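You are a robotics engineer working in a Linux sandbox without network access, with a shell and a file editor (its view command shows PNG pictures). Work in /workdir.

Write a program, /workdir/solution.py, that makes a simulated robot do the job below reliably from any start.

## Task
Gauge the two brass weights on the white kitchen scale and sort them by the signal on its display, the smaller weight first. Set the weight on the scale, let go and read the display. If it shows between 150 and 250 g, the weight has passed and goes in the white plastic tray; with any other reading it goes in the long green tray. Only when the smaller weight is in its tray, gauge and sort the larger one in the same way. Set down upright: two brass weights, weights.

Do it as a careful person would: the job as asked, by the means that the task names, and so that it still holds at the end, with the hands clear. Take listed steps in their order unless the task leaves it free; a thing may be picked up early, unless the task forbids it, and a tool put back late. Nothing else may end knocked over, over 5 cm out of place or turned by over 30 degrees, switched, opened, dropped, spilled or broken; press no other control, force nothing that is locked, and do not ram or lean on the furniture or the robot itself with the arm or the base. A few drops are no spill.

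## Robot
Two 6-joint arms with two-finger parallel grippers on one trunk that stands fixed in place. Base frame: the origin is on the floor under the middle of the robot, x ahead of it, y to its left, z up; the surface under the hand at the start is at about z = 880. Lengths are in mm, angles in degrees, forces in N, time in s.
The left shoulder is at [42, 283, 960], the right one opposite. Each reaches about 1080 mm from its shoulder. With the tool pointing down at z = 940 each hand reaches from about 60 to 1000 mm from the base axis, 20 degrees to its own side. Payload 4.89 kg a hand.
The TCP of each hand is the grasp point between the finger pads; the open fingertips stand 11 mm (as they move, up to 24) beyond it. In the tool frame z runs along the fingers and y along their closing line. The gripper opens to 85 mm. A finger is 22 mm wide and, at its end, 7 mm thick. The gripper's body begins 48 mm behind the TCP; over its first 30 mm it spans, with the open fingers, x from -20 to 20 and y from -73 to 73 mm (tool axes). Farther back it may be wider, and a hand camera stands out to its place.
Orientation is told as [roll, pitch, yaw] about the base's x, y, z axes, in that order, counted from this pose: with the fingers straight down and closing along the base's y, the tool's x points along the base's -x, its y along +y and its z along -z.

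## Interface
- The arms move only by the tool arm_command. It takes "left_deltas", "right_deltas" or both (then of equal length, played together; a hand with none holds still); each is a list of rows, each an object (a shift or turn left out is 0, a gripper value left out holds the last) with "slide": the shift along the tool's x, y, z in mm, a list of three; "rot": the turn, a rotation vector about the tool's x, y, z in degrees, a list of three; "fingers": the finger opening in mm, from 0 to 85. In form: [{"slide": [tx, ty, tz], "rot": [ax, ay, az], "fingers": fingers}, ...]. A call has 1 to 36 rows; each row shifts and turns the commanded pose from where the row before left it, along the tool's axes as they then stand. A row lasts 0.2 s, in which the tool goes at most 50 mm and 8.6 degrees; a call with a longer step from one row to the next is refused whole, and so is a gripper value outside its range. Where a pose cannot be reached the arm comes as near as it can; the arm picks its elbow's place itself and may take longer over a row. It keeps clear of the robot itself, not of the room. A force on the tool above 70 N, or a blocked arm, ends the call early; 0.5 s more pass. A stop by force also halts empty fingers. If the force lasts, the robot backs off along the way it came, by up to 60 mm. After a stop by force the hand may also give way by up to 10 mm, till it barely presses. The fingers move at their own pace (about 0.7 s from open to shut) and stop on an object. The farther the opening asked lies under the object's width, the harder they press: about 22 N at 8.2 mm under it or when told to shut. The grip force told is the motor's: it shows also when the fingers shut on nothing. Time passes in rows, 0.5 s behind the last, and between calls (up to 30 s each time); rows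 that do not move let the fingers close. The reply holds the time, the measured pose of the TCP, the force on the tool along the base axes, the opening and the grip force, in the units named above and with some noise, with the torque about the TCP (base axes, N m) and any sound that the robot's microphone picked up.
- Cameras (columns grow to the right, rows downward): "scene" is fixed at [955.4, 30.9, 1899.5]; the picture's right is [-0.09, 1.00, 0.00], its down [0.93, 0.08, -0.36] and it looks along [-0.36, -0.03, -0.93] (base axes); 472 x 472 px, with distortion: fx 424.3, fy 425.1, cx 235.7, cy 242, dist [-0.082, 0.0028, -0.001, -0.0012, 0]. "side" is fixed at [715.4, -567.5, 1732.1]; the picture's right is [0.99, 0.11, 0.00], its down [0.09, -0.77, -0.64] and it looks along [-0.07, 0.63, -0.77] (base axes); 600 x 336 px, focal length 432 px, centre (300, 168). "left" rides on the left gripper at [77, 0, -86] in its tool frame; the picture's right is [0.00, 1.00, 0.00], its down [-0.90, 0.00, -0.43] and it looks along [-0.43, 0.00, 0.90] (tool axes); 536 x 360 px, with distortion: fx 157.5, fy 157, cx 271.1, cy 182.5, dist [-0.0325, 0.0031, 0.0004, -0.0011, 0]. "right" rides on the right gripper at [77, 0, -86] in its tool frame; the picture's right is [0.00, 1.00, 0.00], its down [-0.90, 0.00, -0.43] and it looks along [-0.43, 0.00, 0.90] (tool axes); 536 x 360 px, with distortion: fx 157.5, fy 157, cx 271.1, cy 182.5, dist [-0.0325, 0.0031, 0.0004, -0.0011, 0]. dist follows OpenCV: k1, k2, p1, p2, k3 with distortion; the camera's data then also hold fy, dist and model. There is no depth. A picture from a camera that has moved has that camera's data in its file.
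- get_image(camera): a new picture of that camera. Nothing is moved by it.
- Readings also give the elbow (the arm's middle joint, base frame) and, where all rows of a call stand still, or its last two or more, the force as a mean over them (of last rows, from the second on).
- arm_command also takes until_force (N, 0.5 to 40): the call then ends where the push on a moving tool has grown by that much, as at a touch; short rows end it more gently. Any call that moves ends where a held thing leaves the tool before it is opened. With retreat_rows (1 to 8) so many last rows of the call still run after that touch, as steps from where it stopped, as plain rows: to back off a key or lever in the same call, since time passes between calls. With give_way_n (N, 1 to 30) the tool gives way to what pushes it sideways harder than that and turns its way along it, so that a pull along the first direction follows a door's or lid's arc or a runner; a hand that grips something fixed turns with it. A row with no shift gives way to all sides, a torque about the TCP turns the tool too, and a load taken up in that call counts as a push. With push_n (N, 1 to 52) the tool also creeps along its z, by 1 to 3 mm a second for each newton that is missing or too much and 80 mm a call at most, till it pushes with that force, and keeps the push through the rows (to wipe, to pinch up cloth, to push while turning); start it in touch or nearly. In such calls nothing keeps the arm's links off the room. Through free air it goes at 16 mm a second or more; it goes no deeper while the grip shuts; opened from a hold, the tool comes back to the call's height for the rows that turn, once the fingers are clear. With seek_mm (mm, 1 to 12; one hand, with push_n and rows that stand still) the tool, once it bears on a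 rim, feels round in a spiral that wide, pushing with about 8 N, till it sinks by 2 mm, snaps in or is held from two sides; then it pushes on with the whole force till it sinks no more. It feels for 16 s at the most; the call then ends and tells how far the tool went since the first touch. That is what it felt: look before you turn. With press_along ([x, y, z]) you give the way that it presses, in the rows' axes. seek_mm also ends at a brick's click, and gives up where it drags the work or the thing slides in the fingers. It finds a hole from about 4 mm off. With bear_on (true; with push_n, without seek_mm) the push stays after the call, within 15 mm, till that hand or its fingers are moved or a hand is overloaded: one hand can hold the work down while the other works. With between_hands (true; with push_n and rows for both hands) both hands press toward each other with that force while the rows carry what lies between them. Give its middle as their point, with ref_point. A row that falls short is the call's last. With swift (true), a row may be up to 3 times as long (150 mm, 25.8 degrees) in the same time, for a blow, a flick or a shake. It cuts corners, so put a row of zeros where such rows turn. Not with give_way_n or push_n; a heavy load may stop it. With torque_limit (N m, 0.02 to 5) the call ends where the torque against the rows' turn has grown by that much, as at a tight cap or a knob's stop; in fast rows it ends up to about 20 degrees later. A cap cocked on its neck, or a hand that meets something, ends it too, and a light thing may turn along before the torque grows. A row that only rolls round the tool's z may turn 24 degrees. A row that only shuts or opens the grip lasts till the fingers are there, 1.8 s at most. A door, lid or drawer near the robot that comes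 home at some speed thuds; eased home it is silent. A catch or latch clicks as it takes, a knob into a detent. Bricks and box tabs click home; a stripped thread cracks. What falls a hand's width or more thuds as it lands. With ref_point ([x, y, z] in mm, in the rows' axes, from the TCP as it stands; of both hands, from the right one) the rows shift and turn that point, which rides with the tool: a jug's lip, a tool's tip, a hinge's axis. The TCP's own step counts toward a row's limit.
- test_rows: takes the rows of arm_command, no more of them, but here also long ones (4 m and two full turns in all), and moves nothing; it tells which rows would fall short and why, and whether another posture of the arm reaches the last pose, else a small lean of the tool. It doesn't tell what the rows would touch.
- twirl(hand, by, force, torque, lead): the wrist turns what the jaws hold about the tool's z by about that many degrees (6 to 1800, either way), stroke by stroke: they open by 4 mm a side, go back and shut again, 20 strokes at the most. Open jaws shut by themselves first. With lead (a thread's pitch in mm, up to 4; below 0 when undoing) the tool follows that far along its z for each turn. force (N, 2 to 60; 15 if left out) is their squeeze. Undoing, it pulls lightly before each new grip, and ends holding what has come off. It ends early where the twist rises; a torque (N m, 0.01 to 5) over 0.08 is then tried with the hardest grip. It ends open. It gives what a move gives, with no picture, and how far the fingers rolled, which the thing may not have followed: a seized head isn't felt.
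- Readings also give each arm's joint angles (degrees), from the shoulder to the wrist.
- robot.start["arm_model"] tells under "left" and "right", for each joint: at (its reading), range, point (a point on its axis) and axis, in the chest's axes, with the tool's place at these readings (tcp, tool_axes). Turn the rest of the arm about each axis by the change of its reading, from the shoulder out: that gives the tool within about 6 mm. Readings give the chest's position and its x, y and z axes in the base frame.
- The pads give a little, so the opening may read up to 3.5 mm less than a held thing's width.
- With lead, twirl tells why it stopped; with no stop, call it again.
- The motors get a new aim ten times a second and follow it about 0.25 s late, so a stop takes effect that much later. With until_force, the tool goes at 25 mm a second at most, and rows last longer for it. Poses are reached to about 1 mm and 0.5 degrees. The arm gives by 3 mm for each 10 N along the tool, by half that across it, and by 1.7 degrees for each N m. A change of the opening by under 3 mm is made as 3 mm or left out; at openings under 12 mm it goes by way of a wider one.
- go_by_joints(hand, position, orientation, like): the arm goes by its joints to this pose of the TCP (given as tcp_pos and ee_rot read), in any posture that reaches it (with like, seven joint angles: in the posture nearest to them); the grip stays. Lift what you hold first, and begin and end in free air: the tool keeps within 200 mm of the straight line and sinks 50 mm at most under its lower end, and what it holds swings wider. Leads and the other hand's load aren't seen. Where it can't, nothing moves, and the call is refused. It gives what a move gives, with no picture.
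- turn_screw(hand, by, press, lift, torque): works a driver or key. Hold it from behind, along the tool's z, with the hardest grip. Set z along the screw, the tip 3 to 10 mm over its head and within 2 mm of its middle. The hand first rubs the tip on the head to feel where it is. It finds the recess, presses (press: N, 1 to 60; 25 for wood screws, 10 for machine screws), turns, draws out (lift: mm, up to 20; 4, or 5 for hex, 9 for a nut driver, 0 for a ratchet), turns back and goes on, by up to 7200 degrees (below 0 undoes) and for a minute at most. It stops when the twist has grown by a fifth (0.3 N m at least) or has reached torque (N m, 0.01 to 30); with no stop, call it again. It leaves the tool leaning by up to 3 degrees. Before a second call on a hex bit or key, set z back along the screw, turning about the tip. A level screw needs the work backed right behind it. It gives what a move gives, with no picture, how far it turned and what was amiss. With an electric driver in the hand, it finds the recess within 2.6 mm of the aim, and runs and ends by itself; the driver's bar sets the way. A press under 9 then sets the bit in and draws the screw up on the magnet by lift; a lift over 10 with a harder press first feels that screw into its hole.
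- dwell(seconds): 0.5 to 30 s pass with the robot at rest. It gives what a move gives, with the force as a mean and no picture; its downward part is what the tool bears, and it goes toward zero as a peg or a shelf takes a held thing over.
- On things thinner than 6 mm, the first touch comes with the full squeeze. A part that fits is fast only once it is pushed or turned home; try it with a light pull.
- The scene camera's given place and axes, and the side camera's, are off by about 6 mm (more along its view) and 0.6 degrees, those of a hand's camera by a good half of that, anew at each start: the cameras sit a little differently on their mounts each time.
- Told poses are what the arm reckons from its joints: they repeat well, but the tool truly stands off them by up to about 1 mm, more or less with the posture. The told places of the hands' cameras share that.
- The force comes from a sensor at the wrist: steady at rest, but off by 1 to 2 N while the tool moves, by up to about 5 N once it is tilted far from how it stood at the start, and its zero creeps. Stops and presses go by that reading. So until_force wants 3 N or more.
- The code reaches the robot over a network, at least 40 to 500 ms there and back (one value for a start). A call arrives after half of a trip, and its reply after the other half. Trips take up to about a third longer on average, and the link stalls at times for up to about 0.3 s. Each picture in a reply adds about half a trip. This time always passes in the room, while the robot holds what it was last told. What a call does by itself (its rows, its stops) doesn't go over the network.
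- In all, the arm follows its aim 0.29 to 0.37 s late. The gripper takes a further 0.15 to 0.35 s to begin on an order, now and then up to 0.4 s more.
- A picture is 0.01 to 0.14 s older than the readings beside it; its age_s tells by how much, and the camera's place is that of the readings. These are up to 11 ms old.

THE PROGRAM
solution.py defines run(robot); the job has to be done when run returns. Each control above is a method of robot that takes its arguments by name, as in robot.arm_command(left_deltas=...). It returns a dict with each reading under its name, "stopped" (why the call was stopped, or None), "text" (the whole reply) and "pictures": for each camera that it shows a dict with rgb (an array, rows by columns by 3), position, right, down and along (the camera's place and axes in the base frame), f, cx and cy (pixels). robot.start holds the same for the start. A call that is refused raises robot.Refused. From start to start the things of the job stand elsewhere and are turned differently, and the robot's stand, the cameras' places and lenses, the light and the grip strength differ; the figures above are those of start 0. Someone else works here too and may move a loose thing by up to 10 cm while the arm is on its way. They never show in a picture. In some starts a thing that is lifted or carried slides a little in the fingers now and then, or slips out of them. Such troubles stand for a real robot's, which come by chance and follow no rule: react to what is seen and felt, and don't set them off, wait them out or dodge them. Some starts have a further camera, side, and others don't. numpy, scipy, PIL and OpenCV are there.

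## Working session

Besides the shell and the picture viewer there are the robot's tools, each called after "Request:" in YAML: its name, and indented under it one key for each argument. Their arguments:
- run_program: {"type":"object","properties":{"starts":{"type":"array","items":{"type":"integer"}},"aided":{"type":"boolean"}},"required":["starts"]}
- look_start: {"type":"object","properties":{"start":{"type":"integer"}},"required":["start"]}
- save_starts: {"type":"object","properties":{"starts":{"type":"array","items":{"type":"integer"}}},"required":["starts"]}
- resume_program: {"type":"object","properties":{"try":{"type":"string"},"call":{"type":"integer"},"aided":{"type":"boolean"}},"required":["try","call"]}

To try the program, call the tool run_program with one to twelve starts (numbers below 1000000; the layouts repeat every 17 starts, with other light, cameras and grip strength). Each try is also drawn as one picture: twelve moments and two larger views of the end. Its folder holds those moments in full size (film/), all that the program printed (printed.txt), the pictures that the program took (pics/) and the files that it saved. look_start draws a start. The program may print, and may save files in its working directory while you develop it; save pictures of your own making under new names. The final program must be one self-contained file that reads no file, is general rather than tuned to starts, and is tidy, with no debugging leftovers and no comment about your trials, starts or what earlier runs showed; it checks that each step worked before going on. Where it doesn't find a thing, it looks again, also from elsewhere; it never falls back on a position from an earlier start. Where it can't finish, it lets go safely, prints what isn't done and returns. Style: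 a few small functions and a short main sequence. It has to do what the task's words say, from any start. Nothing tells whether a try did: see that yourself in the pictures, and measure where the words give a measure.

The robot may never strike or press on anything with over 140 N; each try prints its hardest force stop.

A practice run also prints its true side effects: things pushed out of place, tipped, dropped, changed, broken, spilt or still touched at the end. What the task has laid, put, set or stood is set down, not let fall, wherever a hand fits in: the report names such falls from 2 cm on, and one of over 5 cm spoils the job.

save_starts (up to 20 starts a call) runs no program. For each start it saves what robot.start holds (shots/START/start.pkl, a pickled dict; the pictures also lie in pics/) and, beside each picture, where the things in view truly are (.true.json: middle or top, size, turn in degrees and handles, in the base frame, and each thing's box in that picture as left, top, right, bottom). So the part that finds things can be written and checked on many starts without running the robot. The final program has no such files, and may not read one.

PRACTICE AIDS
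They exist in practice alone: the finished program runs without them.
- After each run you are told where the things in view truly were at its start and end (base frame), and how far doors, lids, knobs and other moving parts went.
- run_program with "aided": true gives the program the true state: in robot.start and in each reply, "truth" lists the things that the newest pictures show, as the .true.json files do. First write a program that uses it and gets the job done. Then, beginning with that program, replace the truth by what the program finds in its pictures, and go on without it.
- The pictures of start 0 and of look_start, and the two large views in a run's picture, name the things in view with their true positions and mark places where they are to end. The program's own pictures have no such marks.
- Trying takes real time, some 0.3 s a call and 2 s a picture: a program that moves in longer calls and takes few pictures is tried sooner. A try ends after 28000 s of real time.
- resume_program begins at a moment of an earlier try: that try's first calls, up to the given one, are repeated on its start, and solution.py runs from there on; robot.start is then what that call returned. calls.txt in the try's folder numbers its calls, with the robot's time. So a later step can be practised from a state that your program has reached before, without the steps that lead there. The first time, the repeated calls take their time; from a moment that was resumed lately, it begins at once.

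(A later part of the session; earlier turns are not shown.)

Request:
run_program:
  starts: [208,209,210,211,212,213,214,215,216]
  aided: true

```text
start 208: the program ran to its end; ended at 313 s after 217 calls; force stops 0; side effects: five hundred gram weight was let fall 5 cm into its place; picture: runs/028_start208/film.png
truly, at the start (base frame, mm): two hundred gram weight middle [539.0, -53.0, 903.0], turned -74.0 degrees; kitchen scale pan top [638.0, -223.0, 898.0], turned -90.0 degrees; tablet tub top [569.0, 140.0, 884.0], turned 76.0 degrees; five hundred gram weight middle [520.0, -423.0, 911.0], turned -90.0 degrees; sponge dish top [875.0, -183.0, 884.0], turned -90.0 degrees; kitchen scale tare button middle [534.0, -278.0, 899.0], slid to -0.0 (shut 0.0, open 2.0); kitchen scale middle [620.0, -223.0, 889.0], turned -90.0 degrees; tablet tub middle [569.0, 140.0, 900.0], turned 76.0 degrees
truly, at the end (base frame, mm): two hundred gram weight middle [562.0, 139.0, 907.0], turned 21.0 degrees; kitchen scale pan top [638.0, -223.0, 898.0], turned -90.0 degrees; tablet tub top [569.0, 140.0, 884.0], turned 76.0 degrees; five hundred gram weight middle [873.0, -187.0, 915.0], turned -100.0 degrees; sponge dish top [881.0, -183.0, 884.0], turned -89.0 degrees; kitchen scale tare button middle [534.0, -278.0, 899.0], slid to -0.0 (shut 0.0, open 2.0); dishwasher power button middle [376.0, 276.0, 795.0], slid to -0.0 (shut 0.0, open 3.0); kitchen scale middle [620.0, -223.0, 889.0], turned -90.0 degrees; tablet tub middle [569.0, 140.0, 900.0], turned 76.0 degrees
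truly, parts that move: kitchen scale tare button slides from 0 (shut) to 2 (open) mm: -0 at the start, -0 to -0 on the way, -0 at the end; soap dispenser pump slides from 0 (shut) to 13 (open) mm: -0 at the start, -0 to -0 on the way, -0 at the end; dishwasher start button slides from 0 (shut) to 3 (open) mm: -0 at the start, -0 to -0 on the way, -0 at the end; dishwasher power button slides from 0 (shut) to 3 (open) mm: -0 at the start, -0 to -0 on the way, -0 at the end
Setback: the smaller weight slipped out of the fingers.
Setback: the smaller weight slipped out of the fingers.
Setback: the smaller weight slipped out of the fingers.
The smaller weight read 200 g and stands in the white tray.
Setback: the larger weight slipped out of the fingers.
Setback: the larger weight slipped out of the fingers.
The larger weight read 500 g and stands in the green tray.

start 209: the program ran to its end; ended at 313 s after 176 calls; force stops 0; side effects: none; picture: runs/028_start209/film.png
truly, at the start (base frame, mm): two hundred gram weight middle [470.0, 198.0, 903.0], turned 116.0 degrees; kitchen scale pan top [623.0, -30.0, 898.0], turned -90.0 degrees; tablet tub top [653.0, 241.0, 884.0], turned -82.0 degrees; five hundred gram weight middle [480.0, -309.0, 911.0], turned 103.0 degrees; sponge dish top [908.0, -190.0, 884.0], turned 158.0 degrees; tablet tub middle [653.0, 241.0, 900.0], turned -82.0 degrees; kitchen scale tare button middle [519.0, -85.0, 899.0], slid to -0.0 (shut 0.0, open 2.0); kitchen scale middle [605.0, -30.0, 889.0], turned -90.0 degrees; tasting spoon middle [920.0, 273.0, 1027.0], turned 160.0 degrees; sponge dish middle [908.0, -190.0, 887.0], turned 158.0 degrees
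truly, at the end (base frame, mm): two hundred gram weight middle [650.0, 237.0, 907.0], turned 98.0 degrees; kitchen scale pan top [623.0, -30.0, 898.0], turned -90.0 degrees; tablet tub top [653.0, 241.0, 884.0], turned -82.0 degrees; five hundred gram weight middle [905.0, -187.0, 915.0], turned 95.0 degrees; sponge dish top [908.0, -190.0, 884.0], turned 158.0 degrees; dishwasher power button middle [426.0, 276.0, 795.0], slid to -0.0 (shut 0.0, open 3.0); tablet tub middle [653.0, 241.0, 900.0], turned -82.0 degrees; kitchen scale tare button middle [519.0, -85.0, 899.0], slid to -0.0 (shut 0.0, open 2.0)
truly, parts that move: kitchen scale tare button slides from 0 (shut) to 2 (open) mm: -0 at the start, -0 to -0 on the way, -0 at the end; soap dispenser pump slides from 0 (shut) to 13 (open) mm: -0 at the start, -0 to -0 on the way, -0 at the end; dishwasher power button slides from 0 (shut) to 3 (open) mm: -0 at the start, -0 to -0 on the way, -0 at the end; dishwasher start button slides from 0 (shut) to 3 (open) mm: -0 at the start, -0 to -0 on the way, -0 at the end; dishwasher door turns from 0 (shut) to 89 (open) degrees: -0 at the start, -0 to -0 on the way, -0 at the end
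Setback: the smaller weight is no longer where it was.
The smaller weight read 200 g and stands in the white tray.
Setback: the larger weight slipped out of the fingers.
The larger weight read 500 g and stands in the green tray.

start 210: the program ran to its end; ended at 736 s after 417 calls; force stops 0; side effects: none; picture: runs/028_start210/film.png
truly, at the start (base frame, mm): two hundred gram weight middle [568.0, 107.0, 903.0], turned -173.0 degrees; kitchen scale pan top [688.0, -145.0, 898.0], turned -90.0 degrees; tablet tub top [586.0, 256.0, 884.0], turned -72.0 degrees; five hundred gram weight middle [567.0, -275.0, 911.0], turned 125.0 degrees; sponge dish top [927.0, -115.0, 884.0], turned 83.0 degrees; tablet tub middle [586.0, 256.0, 900.0], turned -72.0 degrees; kitchen scale tare button middle [584.0, -200.0, 899.0], slid to -0.0 (shut 0.0, open 2.0); kitchen scale middle [670.0, -145.0, 889.0], turned -90.0 degrees
truly, at the end (base frame, mm): two hundred gram weight middle [582.0, 251.0, 907.0], turned -95.0 degrees; kitchen scale pan top [688.0, -145.0, 898.0], turned -90.0 degrees; tablet tub top [582.0, 256.0, 884.0], turned -73.0 degrees; five hundred gram weight middle [929.0, -121.0, 915.0], turned -65.0 degrees; sponge dish top [927.0, -115.0, 884.0], turned 83.0 degrees; tablet tub middle [582.0, 256.0, 900.0], turned -73.0 degrees; dishwasher power button middle [426.0, 276.0, 795.0], slid to -0.0 (shut 0.0, open 3.0); kitchen scale tare button middle [584.0, -200.0, 899.0], slid to -0.0 (shut 0.0, open 2.0)
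truly, parts that move: kitchen scale tare button slides from 0 (shut) to 2 (open) mm: -0 at the start, -0 to -0 on the way, -0 at the end; soap dispenser pump slides from 0 (shut) to 13 (open) mm: -0 at the start, -0 to -0 on the way, -0 at the end; dishwasher power button slides from 0 (shut) to 3 (open) mm: -0 at the start, -0 to -0 on the way, -0 at the end; dishwasher start button slides from 0 (shut) to 3 (open) mm: -0 at the start, -0 to -0 on the way, -0 at the end
Setback: the smaller weight slipped out of the fingers.
Setback: the smaller weight slipped out of the fingers.
Setback: the smaller weight slipped out of the fingers.
Setback: the smaller weight slipped out of the fingers.
The smaller weight read 200 g and stands in the white tray.
Setback: the larger weight slipped out of the fingers.
Setback: the larger weight slipped out of the fingers.
Setback: the larger weight slipped out of the fingers.
The larger weight read 500 g and stands in the green tray.

start 211: the program ran to its end; ended at 481 s after 264 calls; force stops 0; side effects: weight was dropped, not set down; two hundred gram weight was let fall 8 cm into its place; picture: runs/028_start211/film.png
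truly, at the start (base frame, mm): two hundred gram weight middle [607.0, -57.0, 903.0], turned -177.0 degrees; kitchen scale pan top [688.0, -175.0, 898.0], turned -90.0 degrees; tablet tub top [705.0, 276.0, 884.0], turned -180.0 degrees; five hundred gram weight middle [568.0, -305.0, 911.0], turned 53.0 degrees; sponge dish top [936.0, -191.0, 884.0], turned 94.0 degrees; kitchen scale tare button middle [584.0, -230.0, 899.0], slid to -0.0 (shut 0.0, open 2.0); tablet tub middle [705.0, 276.0, 900.0], turned -180.0 degrees; kitchen scale middle [670.0, -175.0, 889.0], turned -90.0 degrees; dishwasher power button middle [426.0, 276.0, 795.0], slid to -0.0 (shut 0.0, open 3.0); tasting spoon middle [985.0, 128.0, 1027.0], turned 160.0 degrees
truly, at the end (base frame, mm): two hundred gram weight middle [700.0, 272.0, 907.0], turned 161.0 degrees; kitchen scale pan top [688.0, -175.0, 898.0], turned -90.0 degrees; tablet tub top [703.0, 276.0, 884.0], turned -180.0 degrees; five hundred gram weight middle [928.0, -196.0, 915.0], turned 28.0 degrees; sponge dish top [936.0, -191.0, 884.0], turned 94.0 degrees; kitchen scale tare button middle [584.0, -230.0, 899.0], slid to -0.0 (shut 0.0, open 2.0); dishwasher power button middle [426.0, 276.0, 795.0], slid to -0.0 (shut 0.0, open 3.0); tablet tub middle [703.0, 276.0, 900.0], turned -180.0 degrees; kitchen scale middle [670.0, -175.0, 889.0], turned -90.0 degrees
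truly, parts that move: kitchen scale tare button slides from 0 (shut) to 2 (open) mm: -0 at the start, -0 to -0 on the way, -0 at the end; dishwasher power button slides from 0 (shut) to 3 (open) mm: -0 at the start, -0 to -0 on the way, -0 at the end; soap dispenser pump slides from 0 (shut) to 13 (open) mm: -0 at the start, -0 to -0 on the way, -0 at the end
Setback: the smaller weight slipped out of the fingers.
Setback: the smaller weight slipped out of the fingers.
The smaller weight read 200 g and stands in the white tray.
Setback: the larger weight slipped out of the fingers.
Setback: the larger weight is no longer where it was.
The larger weight read 500 g and stands in the green tray.

start 212: the program ran to its end; ended at 958 s after 577 calls; force stops 0; side effects: weight was dropped, not set down; two hundred gram weight was let fall 8 cm into its place; picture: runs/028_start212/film.png
truly, at the start (base frame, mm): two hundred gram weight middle [565.0, 72.0, 903.0], turned -136.0 degrees; kitchen scale pan top [738.0, -86.0, 898.0], turned -90.0 degrees; tablet tub top [710.0, 246.0, 884.0], turned 51.0 degrees; five hundred gram weight middle [581.0, -264.0, 911.0], turned 75.0 degrees; sponge dish top [980.0, -84.0, 884.0], turned -98.0 degrees; kitchen scale tare button middle [634.0, -141.0, 899.0], slid to -0.0 (shut 0.0, open 2.0); tablet tub middle [710.0, 246.0, 900.0], turned 51.0 degrees; dishwasher power button middle [476.0, 276.0, 795.0], slid to -0.0 (shut 0.0, open 3.0); kitchen scale middle [720.0, -86.0, 889.0], turned -90.0 degrees
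truly, at the end (base frame, mm): two hundred gram weight middle [705.0, 245.0, 907.0], turned -43.0 degrees; kitchen scale pan top [738.0, -86.0, 898.0], turned -90.0 degrees; tablet tub top [709.0, 248.0, 884.0], turned 51.0 degrees; five hundred gram weight middle [739.0, -85.0, 929.0], turned 89.0 degrees; sponge dish top [980.0, -84.0, 884.0], turned -98.0 degrees; dishwasher power button middle [476.0, 276.0, 795.0], slid to -0.0 (shut 0.0, open 3.0); kitchen scale tare button middle [634.0, -141.0, 899.0], slid to -0.0 (shut 0.0, open 2.0); tablet tub middle [709.0, 248.0, 900.0], turned 51.0 degrees
truly, parts that move: kitchen scale tare button slides from 0 (shut) to 2 (open) mm: -0 at the start, -0 to -0 on the way, -0 at the end; dishwasher power button slides from 0 (shut) to 3 (open) mm: -0 at the start, -0 to -0 on the way, -0 at the end; soap dispenser pump slides from 0 (shut) to 13 (open) mm: -0 at the start, -0 to -0 on the way, -0 at the end; dishwasher start button slides from 0 (shut) to 3 (open) mm: -0 at the start, -0 to -0 on the way, -0 at the end; dishwasher door turns from 0 (shut) to 89 (open) degrees: -0 at the start, -0 to -0 on the way, -0 at the end
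Setback: the smaller weight slipped out of the fingers.
Setback: the smaller weight slipped out of the fingers.
Setback: the smaller weight slipped out of the fingers.
Setback: the smaller weight slipped out of the fingers.
The smaller weight read 200 g and stands in the white tray.
Setback: the larger weight is no longer where it was.
Setback: the larger weight is no longer where it was.
Setback: the larger weight is no longer where it was.
Setback: the larger weight is no longer where it was.
Setback: the larger weight is no longer where it was.
Setback: the larger weight is no longer where it was.
Setback: the larger weight is no longer where it was.
Setback: the larger weight is no longer where it was.
Setback: the larger weight is no longer where it was.
Setback: the larger weight is no longer where it was.
Setback: the larger weight is no longer where it was.
Setback: the larger weight is no longer where it was.
Setback: the larger weight is no longer where it was.
Setback: the larger weight is no longer where it was.
Setback: the larger weight is no longer where it was.
Setback: the larger weight is no longer where it was.
Setback: the larger weight is no longer where it was.
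Setback: the larger weight is no longer where it was.
Setback: the larger weight is no longer where it was.
Setback: the larger weight is no longer where it was.
Not done: sorting the larger weight; the larger weight could not be stood in place on the green tray.

start 213: the program ran to its end; ended at 579 s after 334 calls; force stops 0; side effects: none; picture: runs/028_start213/film.png
truly, at the start (base frame, mm): two hundred gram weight middle [484.0, 48.0, 903.0], turned -138.0 degrees; kitchen scale pan top [653.0, -30.0, 898.0], turned -90.0 degrees; tablet tub top [660.0, 170.0, 884.0], turned -169.0 degrees; five hundred gram weight middle [492.0, -260.0, 911.0], turned 2.0 degrees; sponge dish top [890.0, 10.0, 884.0], turned -90.0 degrees; kitchen scale tare button middle [549.0, -85.0, 899.0], slid to -0.0 (shut 0.0, open 2.0); tablet tub middle [660.0, 170.0, 900.0], turned -169.0 degrees; kitchen scale middle [635.0, -30.0, 889.0], turned -90.0 degrees
truly, at the end (base frame, mm): two hundred gram weight middle [656.0, 169.0, 907.0], turned 63.0 degrees; kitchen scale pan top [653.0, -31.0, 898.0], turned -90.0 degrees; tablet tub top [660.0, 170.0, 884.0], turned -169.0 degrees; five hundred gram weight middle [911.0, 14.0, 915.0], turned 7.0 degrees; sponge dish top [909.0, 10.0, 884.0], turned -94.0 degrees; dishwasher power button middle [426.0, 276.0, 795.0], slid to -0.0 (shut 0.0, open 3.0); kitchen scale tare button middle [549.0, -85.0, 899.0], slid to -0.0 (shut 0.0, open 2.0); tablet tub middle [660.0, 170.0, 900.0], turned -169.0 degrees
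truly, parts that move: kitchen scale tare button slides from 0 (shut) to 2 (open) mm: -0 at the start, -0 to -0 on the way, -0 at the end; soap dispenser pump slides from 0 (shut) to 13 (open) mm: -0 at the start, -0 to -0 on the way, -0 at the end; dishwasher start button slides from 0 (shut) to 3 (open) mm: -0 at the start, -0 to -0 on the way, -0 at the end; dishwasher power button slides from 0 (shut) to 3 (open) mm: -0 at the start, -0 to -0 on the way, -0 at the end; dishwasher door turns from 0 (shut) to 89 (open) degrees: -0 at the start, -0 to -0 on the way, -0 at the end
Setback: the smaller weight slipped out of the fingers.
Setback: the smaller weight slipped out of the fingers.
The smaller weight read 200 g and stands in the white tray.
Setback: the larger weight slipped out of the fingers.
Setback: the larger weight slipped out of the fingers.
The larger weight read 500 g and stands in the green tray.

start 214: the program ran to its end; ended at 475 s after 241 calls; force stops 0; side effects: none; picture: runs/028_start214/film.png
truly, at the start (base frame, mm): two hundred gram weight middle [514.0, -65.0, 903.0], turned 79.0 degrees; kitchen scale pan top [638.0, -225.0, 898.0], turned -90.0 degrees; tablet tub top [590.0, 170.0, 884.0], turned -124.0 degrees; five hundred gram weight middle [488.0, -364.0, 911.0], turned 83.0 degrees; sponge dish top [849.0, -184.0, 884.0], turned 81.0 degrees; kitchen scale tare button middle [534.0, -280.0, 899.0], slid to -0.0 (shut 0.0, open 2.0); tablet tub middle [590.0, 170.0, 900.0], turned -124.0 degrees; kitchen scale middle [620.0, -225.0, 889.0], turned -90.0 degrees; dishwasher power button middle [376.0, 226.0, 795.0], slid to -0.0 (shut 0.0, open 3.0)
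truly, at the end (base frame, mm): two hundred gram weight middle [585.0, 167.0, 907.0], turned 88.0 degrees; kitchen scale pan top [638.0, -225.0, 898.0], turned -90.0 degrees; tablet tub top [590.0, 170.0, 884.0], turned -125.0 degrees; five hundred gram weight middle [841.0, -188.0, 915.0], turned -141.0 degrees; sponge dish top [849.0, -184.0, 884.0], turned 81.0 degrees; kitchen scale tare button middle [534.0, -280.0, 899.0], slid to -0.0 (shut 0.0, open 2.0); kitchen scale middle [620.0, -225.0, 889.0], turned -90.0 degrees; dishwasher power button middle [376.0, 226.0, 795.0], slid to -0.0 (shut 0.0, open 3.0); tablet tub middle [590.0, 170.0, 900.0], turned -125.0 degrees
truly, parts that move: kitchen scale tare button slides from 0 (shut) to 2 (open) mm: -0 at the start, -0 to -0 on the way, -0 at the end; dishwasher power button slides from 0 (shut) to 3 (open) mm: -0 at the start, -0 to -0 on the way, -0 at the end; soap dispenser pump slides from 0 (shut) to 13 (open) mm: -0 at the start, -0 to -0 on the way, -0 at the end; dishwasher start button slides from 0 (shut) to 3 (open) mm: -0 at the start, -0 to -0 on the way, -0 at the end
Setback: the smaller weight slipped out of the fingers.
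The smaller weight read 200 g and stands in the white tray.
Setback: the larger weight slipped out of the fingers.
Setback: the larger weight slipped out of the fingers.
The larger weight read 500 g and stands in the green tray.

start 215: the program ran to its end; ended at 390 s after 237 calls; force stops 0; side effects: none; picture: runs/028_start215/film.png
truly, at the start (base frame, mm): two hundred gram weight middle [572.0, 102.0, 903.0], turned 78.0 degrees; kitchen scale pan top [697.0, -30.0, 898.0], turned -90.0 degrees; tablet tub top [717.0, 191.0, 884.0], turned 170.0 degrees; five hundred gram weight middle [596.0, -260.0, 911.0], turned 122.0 degrees; sponge dish top [934.0, 10.0, 884.0], turned -90.0 degrees; tablet tub middle [717.0, 191.0, 900.0], turned 170.0 degrees; kitchen scale tare button middle [593.0, -85.0, 899.0], slid to -0.0 (shut 0.0, open 2.0); kitchen scale middle [679.0, -30.0, 889.0], turned -90.0 degrees
truly, at the end (base frame, mm): two hundred gram weight middle [709.0, 185.0, 907.0], turned 62.0 degrees; kitchen scale pan top [695.0, -30.0, 898.0], turned -89.0 degrees; tablet tub top [717.0, 191.0, 884.0], turned 170.0 degrees; five hundred gram weight middle [938.0, 9.0, 915.0], turned -10.0 degrees; sponge dish top [934.0, 10.0, 884.0], turned -90.0 degrees; dishwasher power button middle [476.0, 276.0, 795.0], slid to -0.0 (shut 0.0, open 3.0)
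truly, parts that move: kitchen scale tare button slides from 0 (shut) to 2 (open) mm: -0 at the start, -0 to -0 on the way, -0 at the end; soap dispenser pump slides from 0 (shut) to 13 (open) mm: -0 at the start, -0 to -0 on the way, -0 at the end; dishwasher door turns from 0 (shut) to 89 (open) degrees: -0 at the start, -0 to -0 on the way, -0 at the end; dishwasher start button slides from 0 (shut) to 3 (open) mm: -0 at the start, -0 to -0 on the way, -0 at the end; dishwasher power button slides from 0 (shut) to 3 (open) mm: -0 at the start, -0 to -0 on the way, -0 at the end
The smaller weight read 200 g and stands in the white tray.
Setback: the larger weight slipped out of the fingers.
Setback: the larger weight slipped out of the fingers.
The larger weight read 500 g and stands in the green tray.

start 216: the program ran to its end; ended at 408 s after 266 calls; force stops 0; side effects: weight was dropped, not set down; five hundred gram weight was let fall 5 cm into its place; picture: runs/028_start216/film.png
truly, at the start (base frame, mm): two hundred gram weight middle [617.0, 10.0, 903.0], turned 14.0 degrees; kitchen scale pan top [738.0, -159.0, 898.0], turned -90.0 degrees; tablet tub top [829.0, 176.0, 884.0], turned 177.0 degrees; five hundred gram weight middle [620.0, -359.0, 911.0], turned -90.0 degrees; sponge dish top [975.0, -119.0, 884.0], turned -90.0 degrees; kitchen scale tare button middle [634.0, -214.0, 899.0], slid to -0.0 (shut 0.0, open 2.0); kitchen scale middle [720.0, -159.0, 889.0], turned -90.0 degrees
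truly, at the end (base frame, mm): two hundred gram weight middle [831.0, 174.0, 907.0], turned 29.0 degrees; kitchen scale pan top [738.0, -158.0, 898.0], turned -90.0 degrees; tablet tub top [829.0, 176.0, 884.0], turned 177.0 degrees; five hundred gram weight middle [971.0, -128.0, 915.0], turned 109.0 degrees; sponge dish top [975.0, -119.0, 884.0], turned -90.0 degrees; dishwasher power button middle [476.0, 326.0, 795.0], slid to -0.0 (shut 0.0, open 3.0); kitchen scale tare button middle [634.0, -212.0, 899.0], slid to -0.0 (shut 0.0, open 2.0)
truly, parts that move: kitchen scale tare button slides from 0 (shut) to 2 (open) mm: -0 at the start, -0 to -0 on the way, -0 at the end; soap dispenser pump slides from 0 (shut) to 13 (open) mm: -0 at the start, -0 to -0 on the way, -0 at the end; dishwasher start button slides from 0 (shut) to 3 (open) mm: -0 at the start, -0 to -0 on the way, -0 at the end; dishwasher power button slides from 0 (shut) to 3 (open) mm: -0 at the start, -0 to -0 on the way, -0 at the end
Setback: the smaller weight slipped out of the fingers.
Setback: the smaller weight slipped out of the fingers.
Setback: the smaller weight slipped out of the fingers.
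The smaller weight read 200 g and stands in the white tray.
Setback: the larger weight slipped out of the fingers.
Setback: the fingers did not shut on the larger weight.
Setback: the larger weight slipped out of the fingers.
The larger weight read 500 g and stands in the green tray.
```

```bash
cd /workdir && grep -E 'plan|see|pic.*drift|read' runs/028_start212/trace.txt | awk '$1>470' | cut -c1-130 | head -60; grep 'see drift larger' runs/028_start212/trace.txt | awk '{print $9,$10}' | tr '\n' ';'
```

```text
473   see box kitchen scale [720.0, -85.0, 880.0] 0.0 0.59  err [0.0, 1.0, 0.0] 0.0
498   see box kitchen scale [720.0, -85.0, 880.0] 0.0 0.56  err [0.0, 1.0, 0.0] 0.0
498   see weight smaller weight [738.0, -85.0, 898.0] 0 0.93  err [-1.0, 1.0, 0.0] False
509   see box kitchen scale [720.0, -85.0, 880.0] 0.0 0.53  err [0.0, 1.0, 0.0] 0.0
509   see weight smaller weight [739.0, -86.0, 898.0] 0 0.92  err [0.0, 0.0, 0.0] False
509   plan left standing yaw -37 tilt 2 -> 2 width 31 55 merit 15.0 missed 0
514 pic 69 left drift
514   see drift smaller weight [739.0, -85.0, 898.0] 0 0.94  err [0.0, 1.0, 0.0] False
518 pic 70 left drift
518   see drift smaller weight [738.0, -84.0, 898.0] 0 0.94  err [-1.0, 2.0, 0.0] False
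527   see box white tray [705.0, 245.0, 880.0] 50.0 0.32  err [-4.0, -3.0, 0.0] -1.0
547   see box white tray [705.0, 245.0, 880.0] 50.0 0.47  err [-4.0, -3.0, 0.0] -1.0
547   see weight smaller weight [706.0, 245.0, 884.0] 0 0.93  err [1.0, 0.0, 0.0] False
556   see weight larger weight [581.0, -263.0, 880.0] 0 0.91  err [0.0, 1.0, 0.0] False
556   plan right standing yaw 17 tilt 0 -> 0 width 42 66 merit 15.0 missed 0
562 pic 76 right drift
562   see drift larger weight [580.0, -264.0, 880.0] 0 0.92  err [-1.0, 0.0, 0.0] False
566 pic 77 right drift
566   see drift larger weight [580.0, -263.0, 880.0] 0 0.96  err [-1.0, 1.0, 0.0] False
573   see box kitchen scale [720.0, -85.0, 880.0] 0.0 0.61  err [0.0, 1.0, 0.0] 0.0
594   see box kitchen scale [720.0, -85.0, 880.0] 0.0 0.56  err [0.0, 1.0, 0.0] 0.0
594   see weight larger weight [739.0, -85.0, 898.0] 0 0.95  err [0.0, 0.0, 0.0] False
598   see box kitchen scale [720.0, -85.0, 880.0] 0.0 0.60  err [0.0, 1.0, 0.0] 0.0
598   see weight larger weight [739.0, -85.0, 898.0] 0 0.96  err [0.0, 0.0, 0.0] False
598   read 500
603   see box kitchen scale [720.0, -85.0, 880.0] 0.0 0.59  err [0.0, 1.0, 0.0] 0.0
603   see weight larger weight [739.0, -85.0, 898.0] 0 0.96  err [0.0, 0.0, 0.0] False
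603   read 500
609   see box kitchen scale [720.0, -85.0, 880.0] 0.0 0.56  err [0.0, 1.0, 0.0] 0.0
609   see weight larger weight [739.0, -85.0, 898.0] 0 0.95  err [0.0, 0.0, 0.0] False
609   plan right standing yaw 26 tilt 30 -> 30 width 42 66 merit 15.0 missed 0
615 pic 85 right drift
615   see drift larger weight [741.0, -84.0, 898.0] 0 0.95  err [2.0, 1.0, 0.0] False
619 pic 86 right drift
619   see drift larger weight [765.0, -89.0, 898.0] 0 0.35  err [26.0, -4.0, 0.0] False
626   see box kitchen scale [720.0, -85.0, 880.0] 0.0 0.56  err [0.0, 1.0, 0.0] 0.0
626   see weight larger weight [739.0, -85.0, 898.0] 0 0.95  err [0.0, 0.0, 0.0] False
626   plan right standing yaw -4 tilt 30 -> 30 width 42 66 merit 15.0 missed 1
632 pic 89 right drift
632   see drift larger weight [740.0, -85.0, 898.0] 0 0.95  err [1.0, 0.0, 0.0] False
636 pic 90 right drift
636   see drift larger weight [764.0, -86.0, 898.0] 0 0.31  err [25.0, -1.0, 0.0] False
643   see box kitchen scale [720.0, -85.0, 880.0] 0.0 0.56  err [0.0, 1.0, 0.0] 0.0
643   see weight larger weight [739.0, -85.0, 898.0] 0 0.95  err [0.0, 0.0, 0.0] False
643   plan right standing yaw 56 tilt 30 -> 30 width 42 66 merit 15.0 missed 2
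649 pic 93 right drift
649   see drift larger weight [739.0, -85.0, 898.0] 0 0.96  err [0.0, 0.0, 0.0] False
653 pic 94 right drift
653   see drift larger weight [763.0, -61.0, 898.0] 0 0.39  err [24.0, 24.0, 0.0] False
660   see box kitchen scale [720.0, -85.0, 880.0] 0.0 0.56  err [0.0, 1.0, 0.0] 0.0
660   see weight larger weight [739.0, -85.0, 898.0] 0 0.95  err [0.0, 0.0, 0.0] False
660   plan right standing yaw -34 tilt 30 -> 30 width 42 66 merit 15.0 missed 3
666 pic 97 right drift
666   see drift larger weight [741.0, -85.0, 898.0] 0 0.91  err [2.0, 0.0, 0.0] False
671 pic 98 right drift
671   see drift larger weight [765.0, -97.0, 898.0] 0 0.34  err [26.0, -12.0, 0.0] False
679   see box kitchen scale [720.0, -85.0, 880.0] 0.0 0.57  err [0.0, 1.0, 0.0] 0.0
679   see weight larger weight [739.0, -85.0, 898.0] 0 0.95  err [0.0, 0.0, 0.0] False
679   plan right standing yaw 86 tilt 30 -> 30 width 42 66 merit 15.0 missed 4
686 pic 101 right drift
0 0.92;0 0.96;0 0.95;0 0.35;0 0.95;0 0.31;0 0.96;0 0.39;0 0.91;0 0.34;0 0.96;0 0.34;0 0.96;0 0.34;0 0.95;0 0.30;0 0.96;0 0.39;0 0.91;0 0.35;0 0.96;0 0.33;0 0.96;0 0.35;0 0.95;0 0.31;0 0.96;0 0.39;0 0.91;0 0.34;0 0.96;0 0.34;0 0.95;0 0.35;0 0.95;0 0.31;0 0.96;0 0.39;0 0.91;0 0.34;0 0.96;0 0.33;
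```

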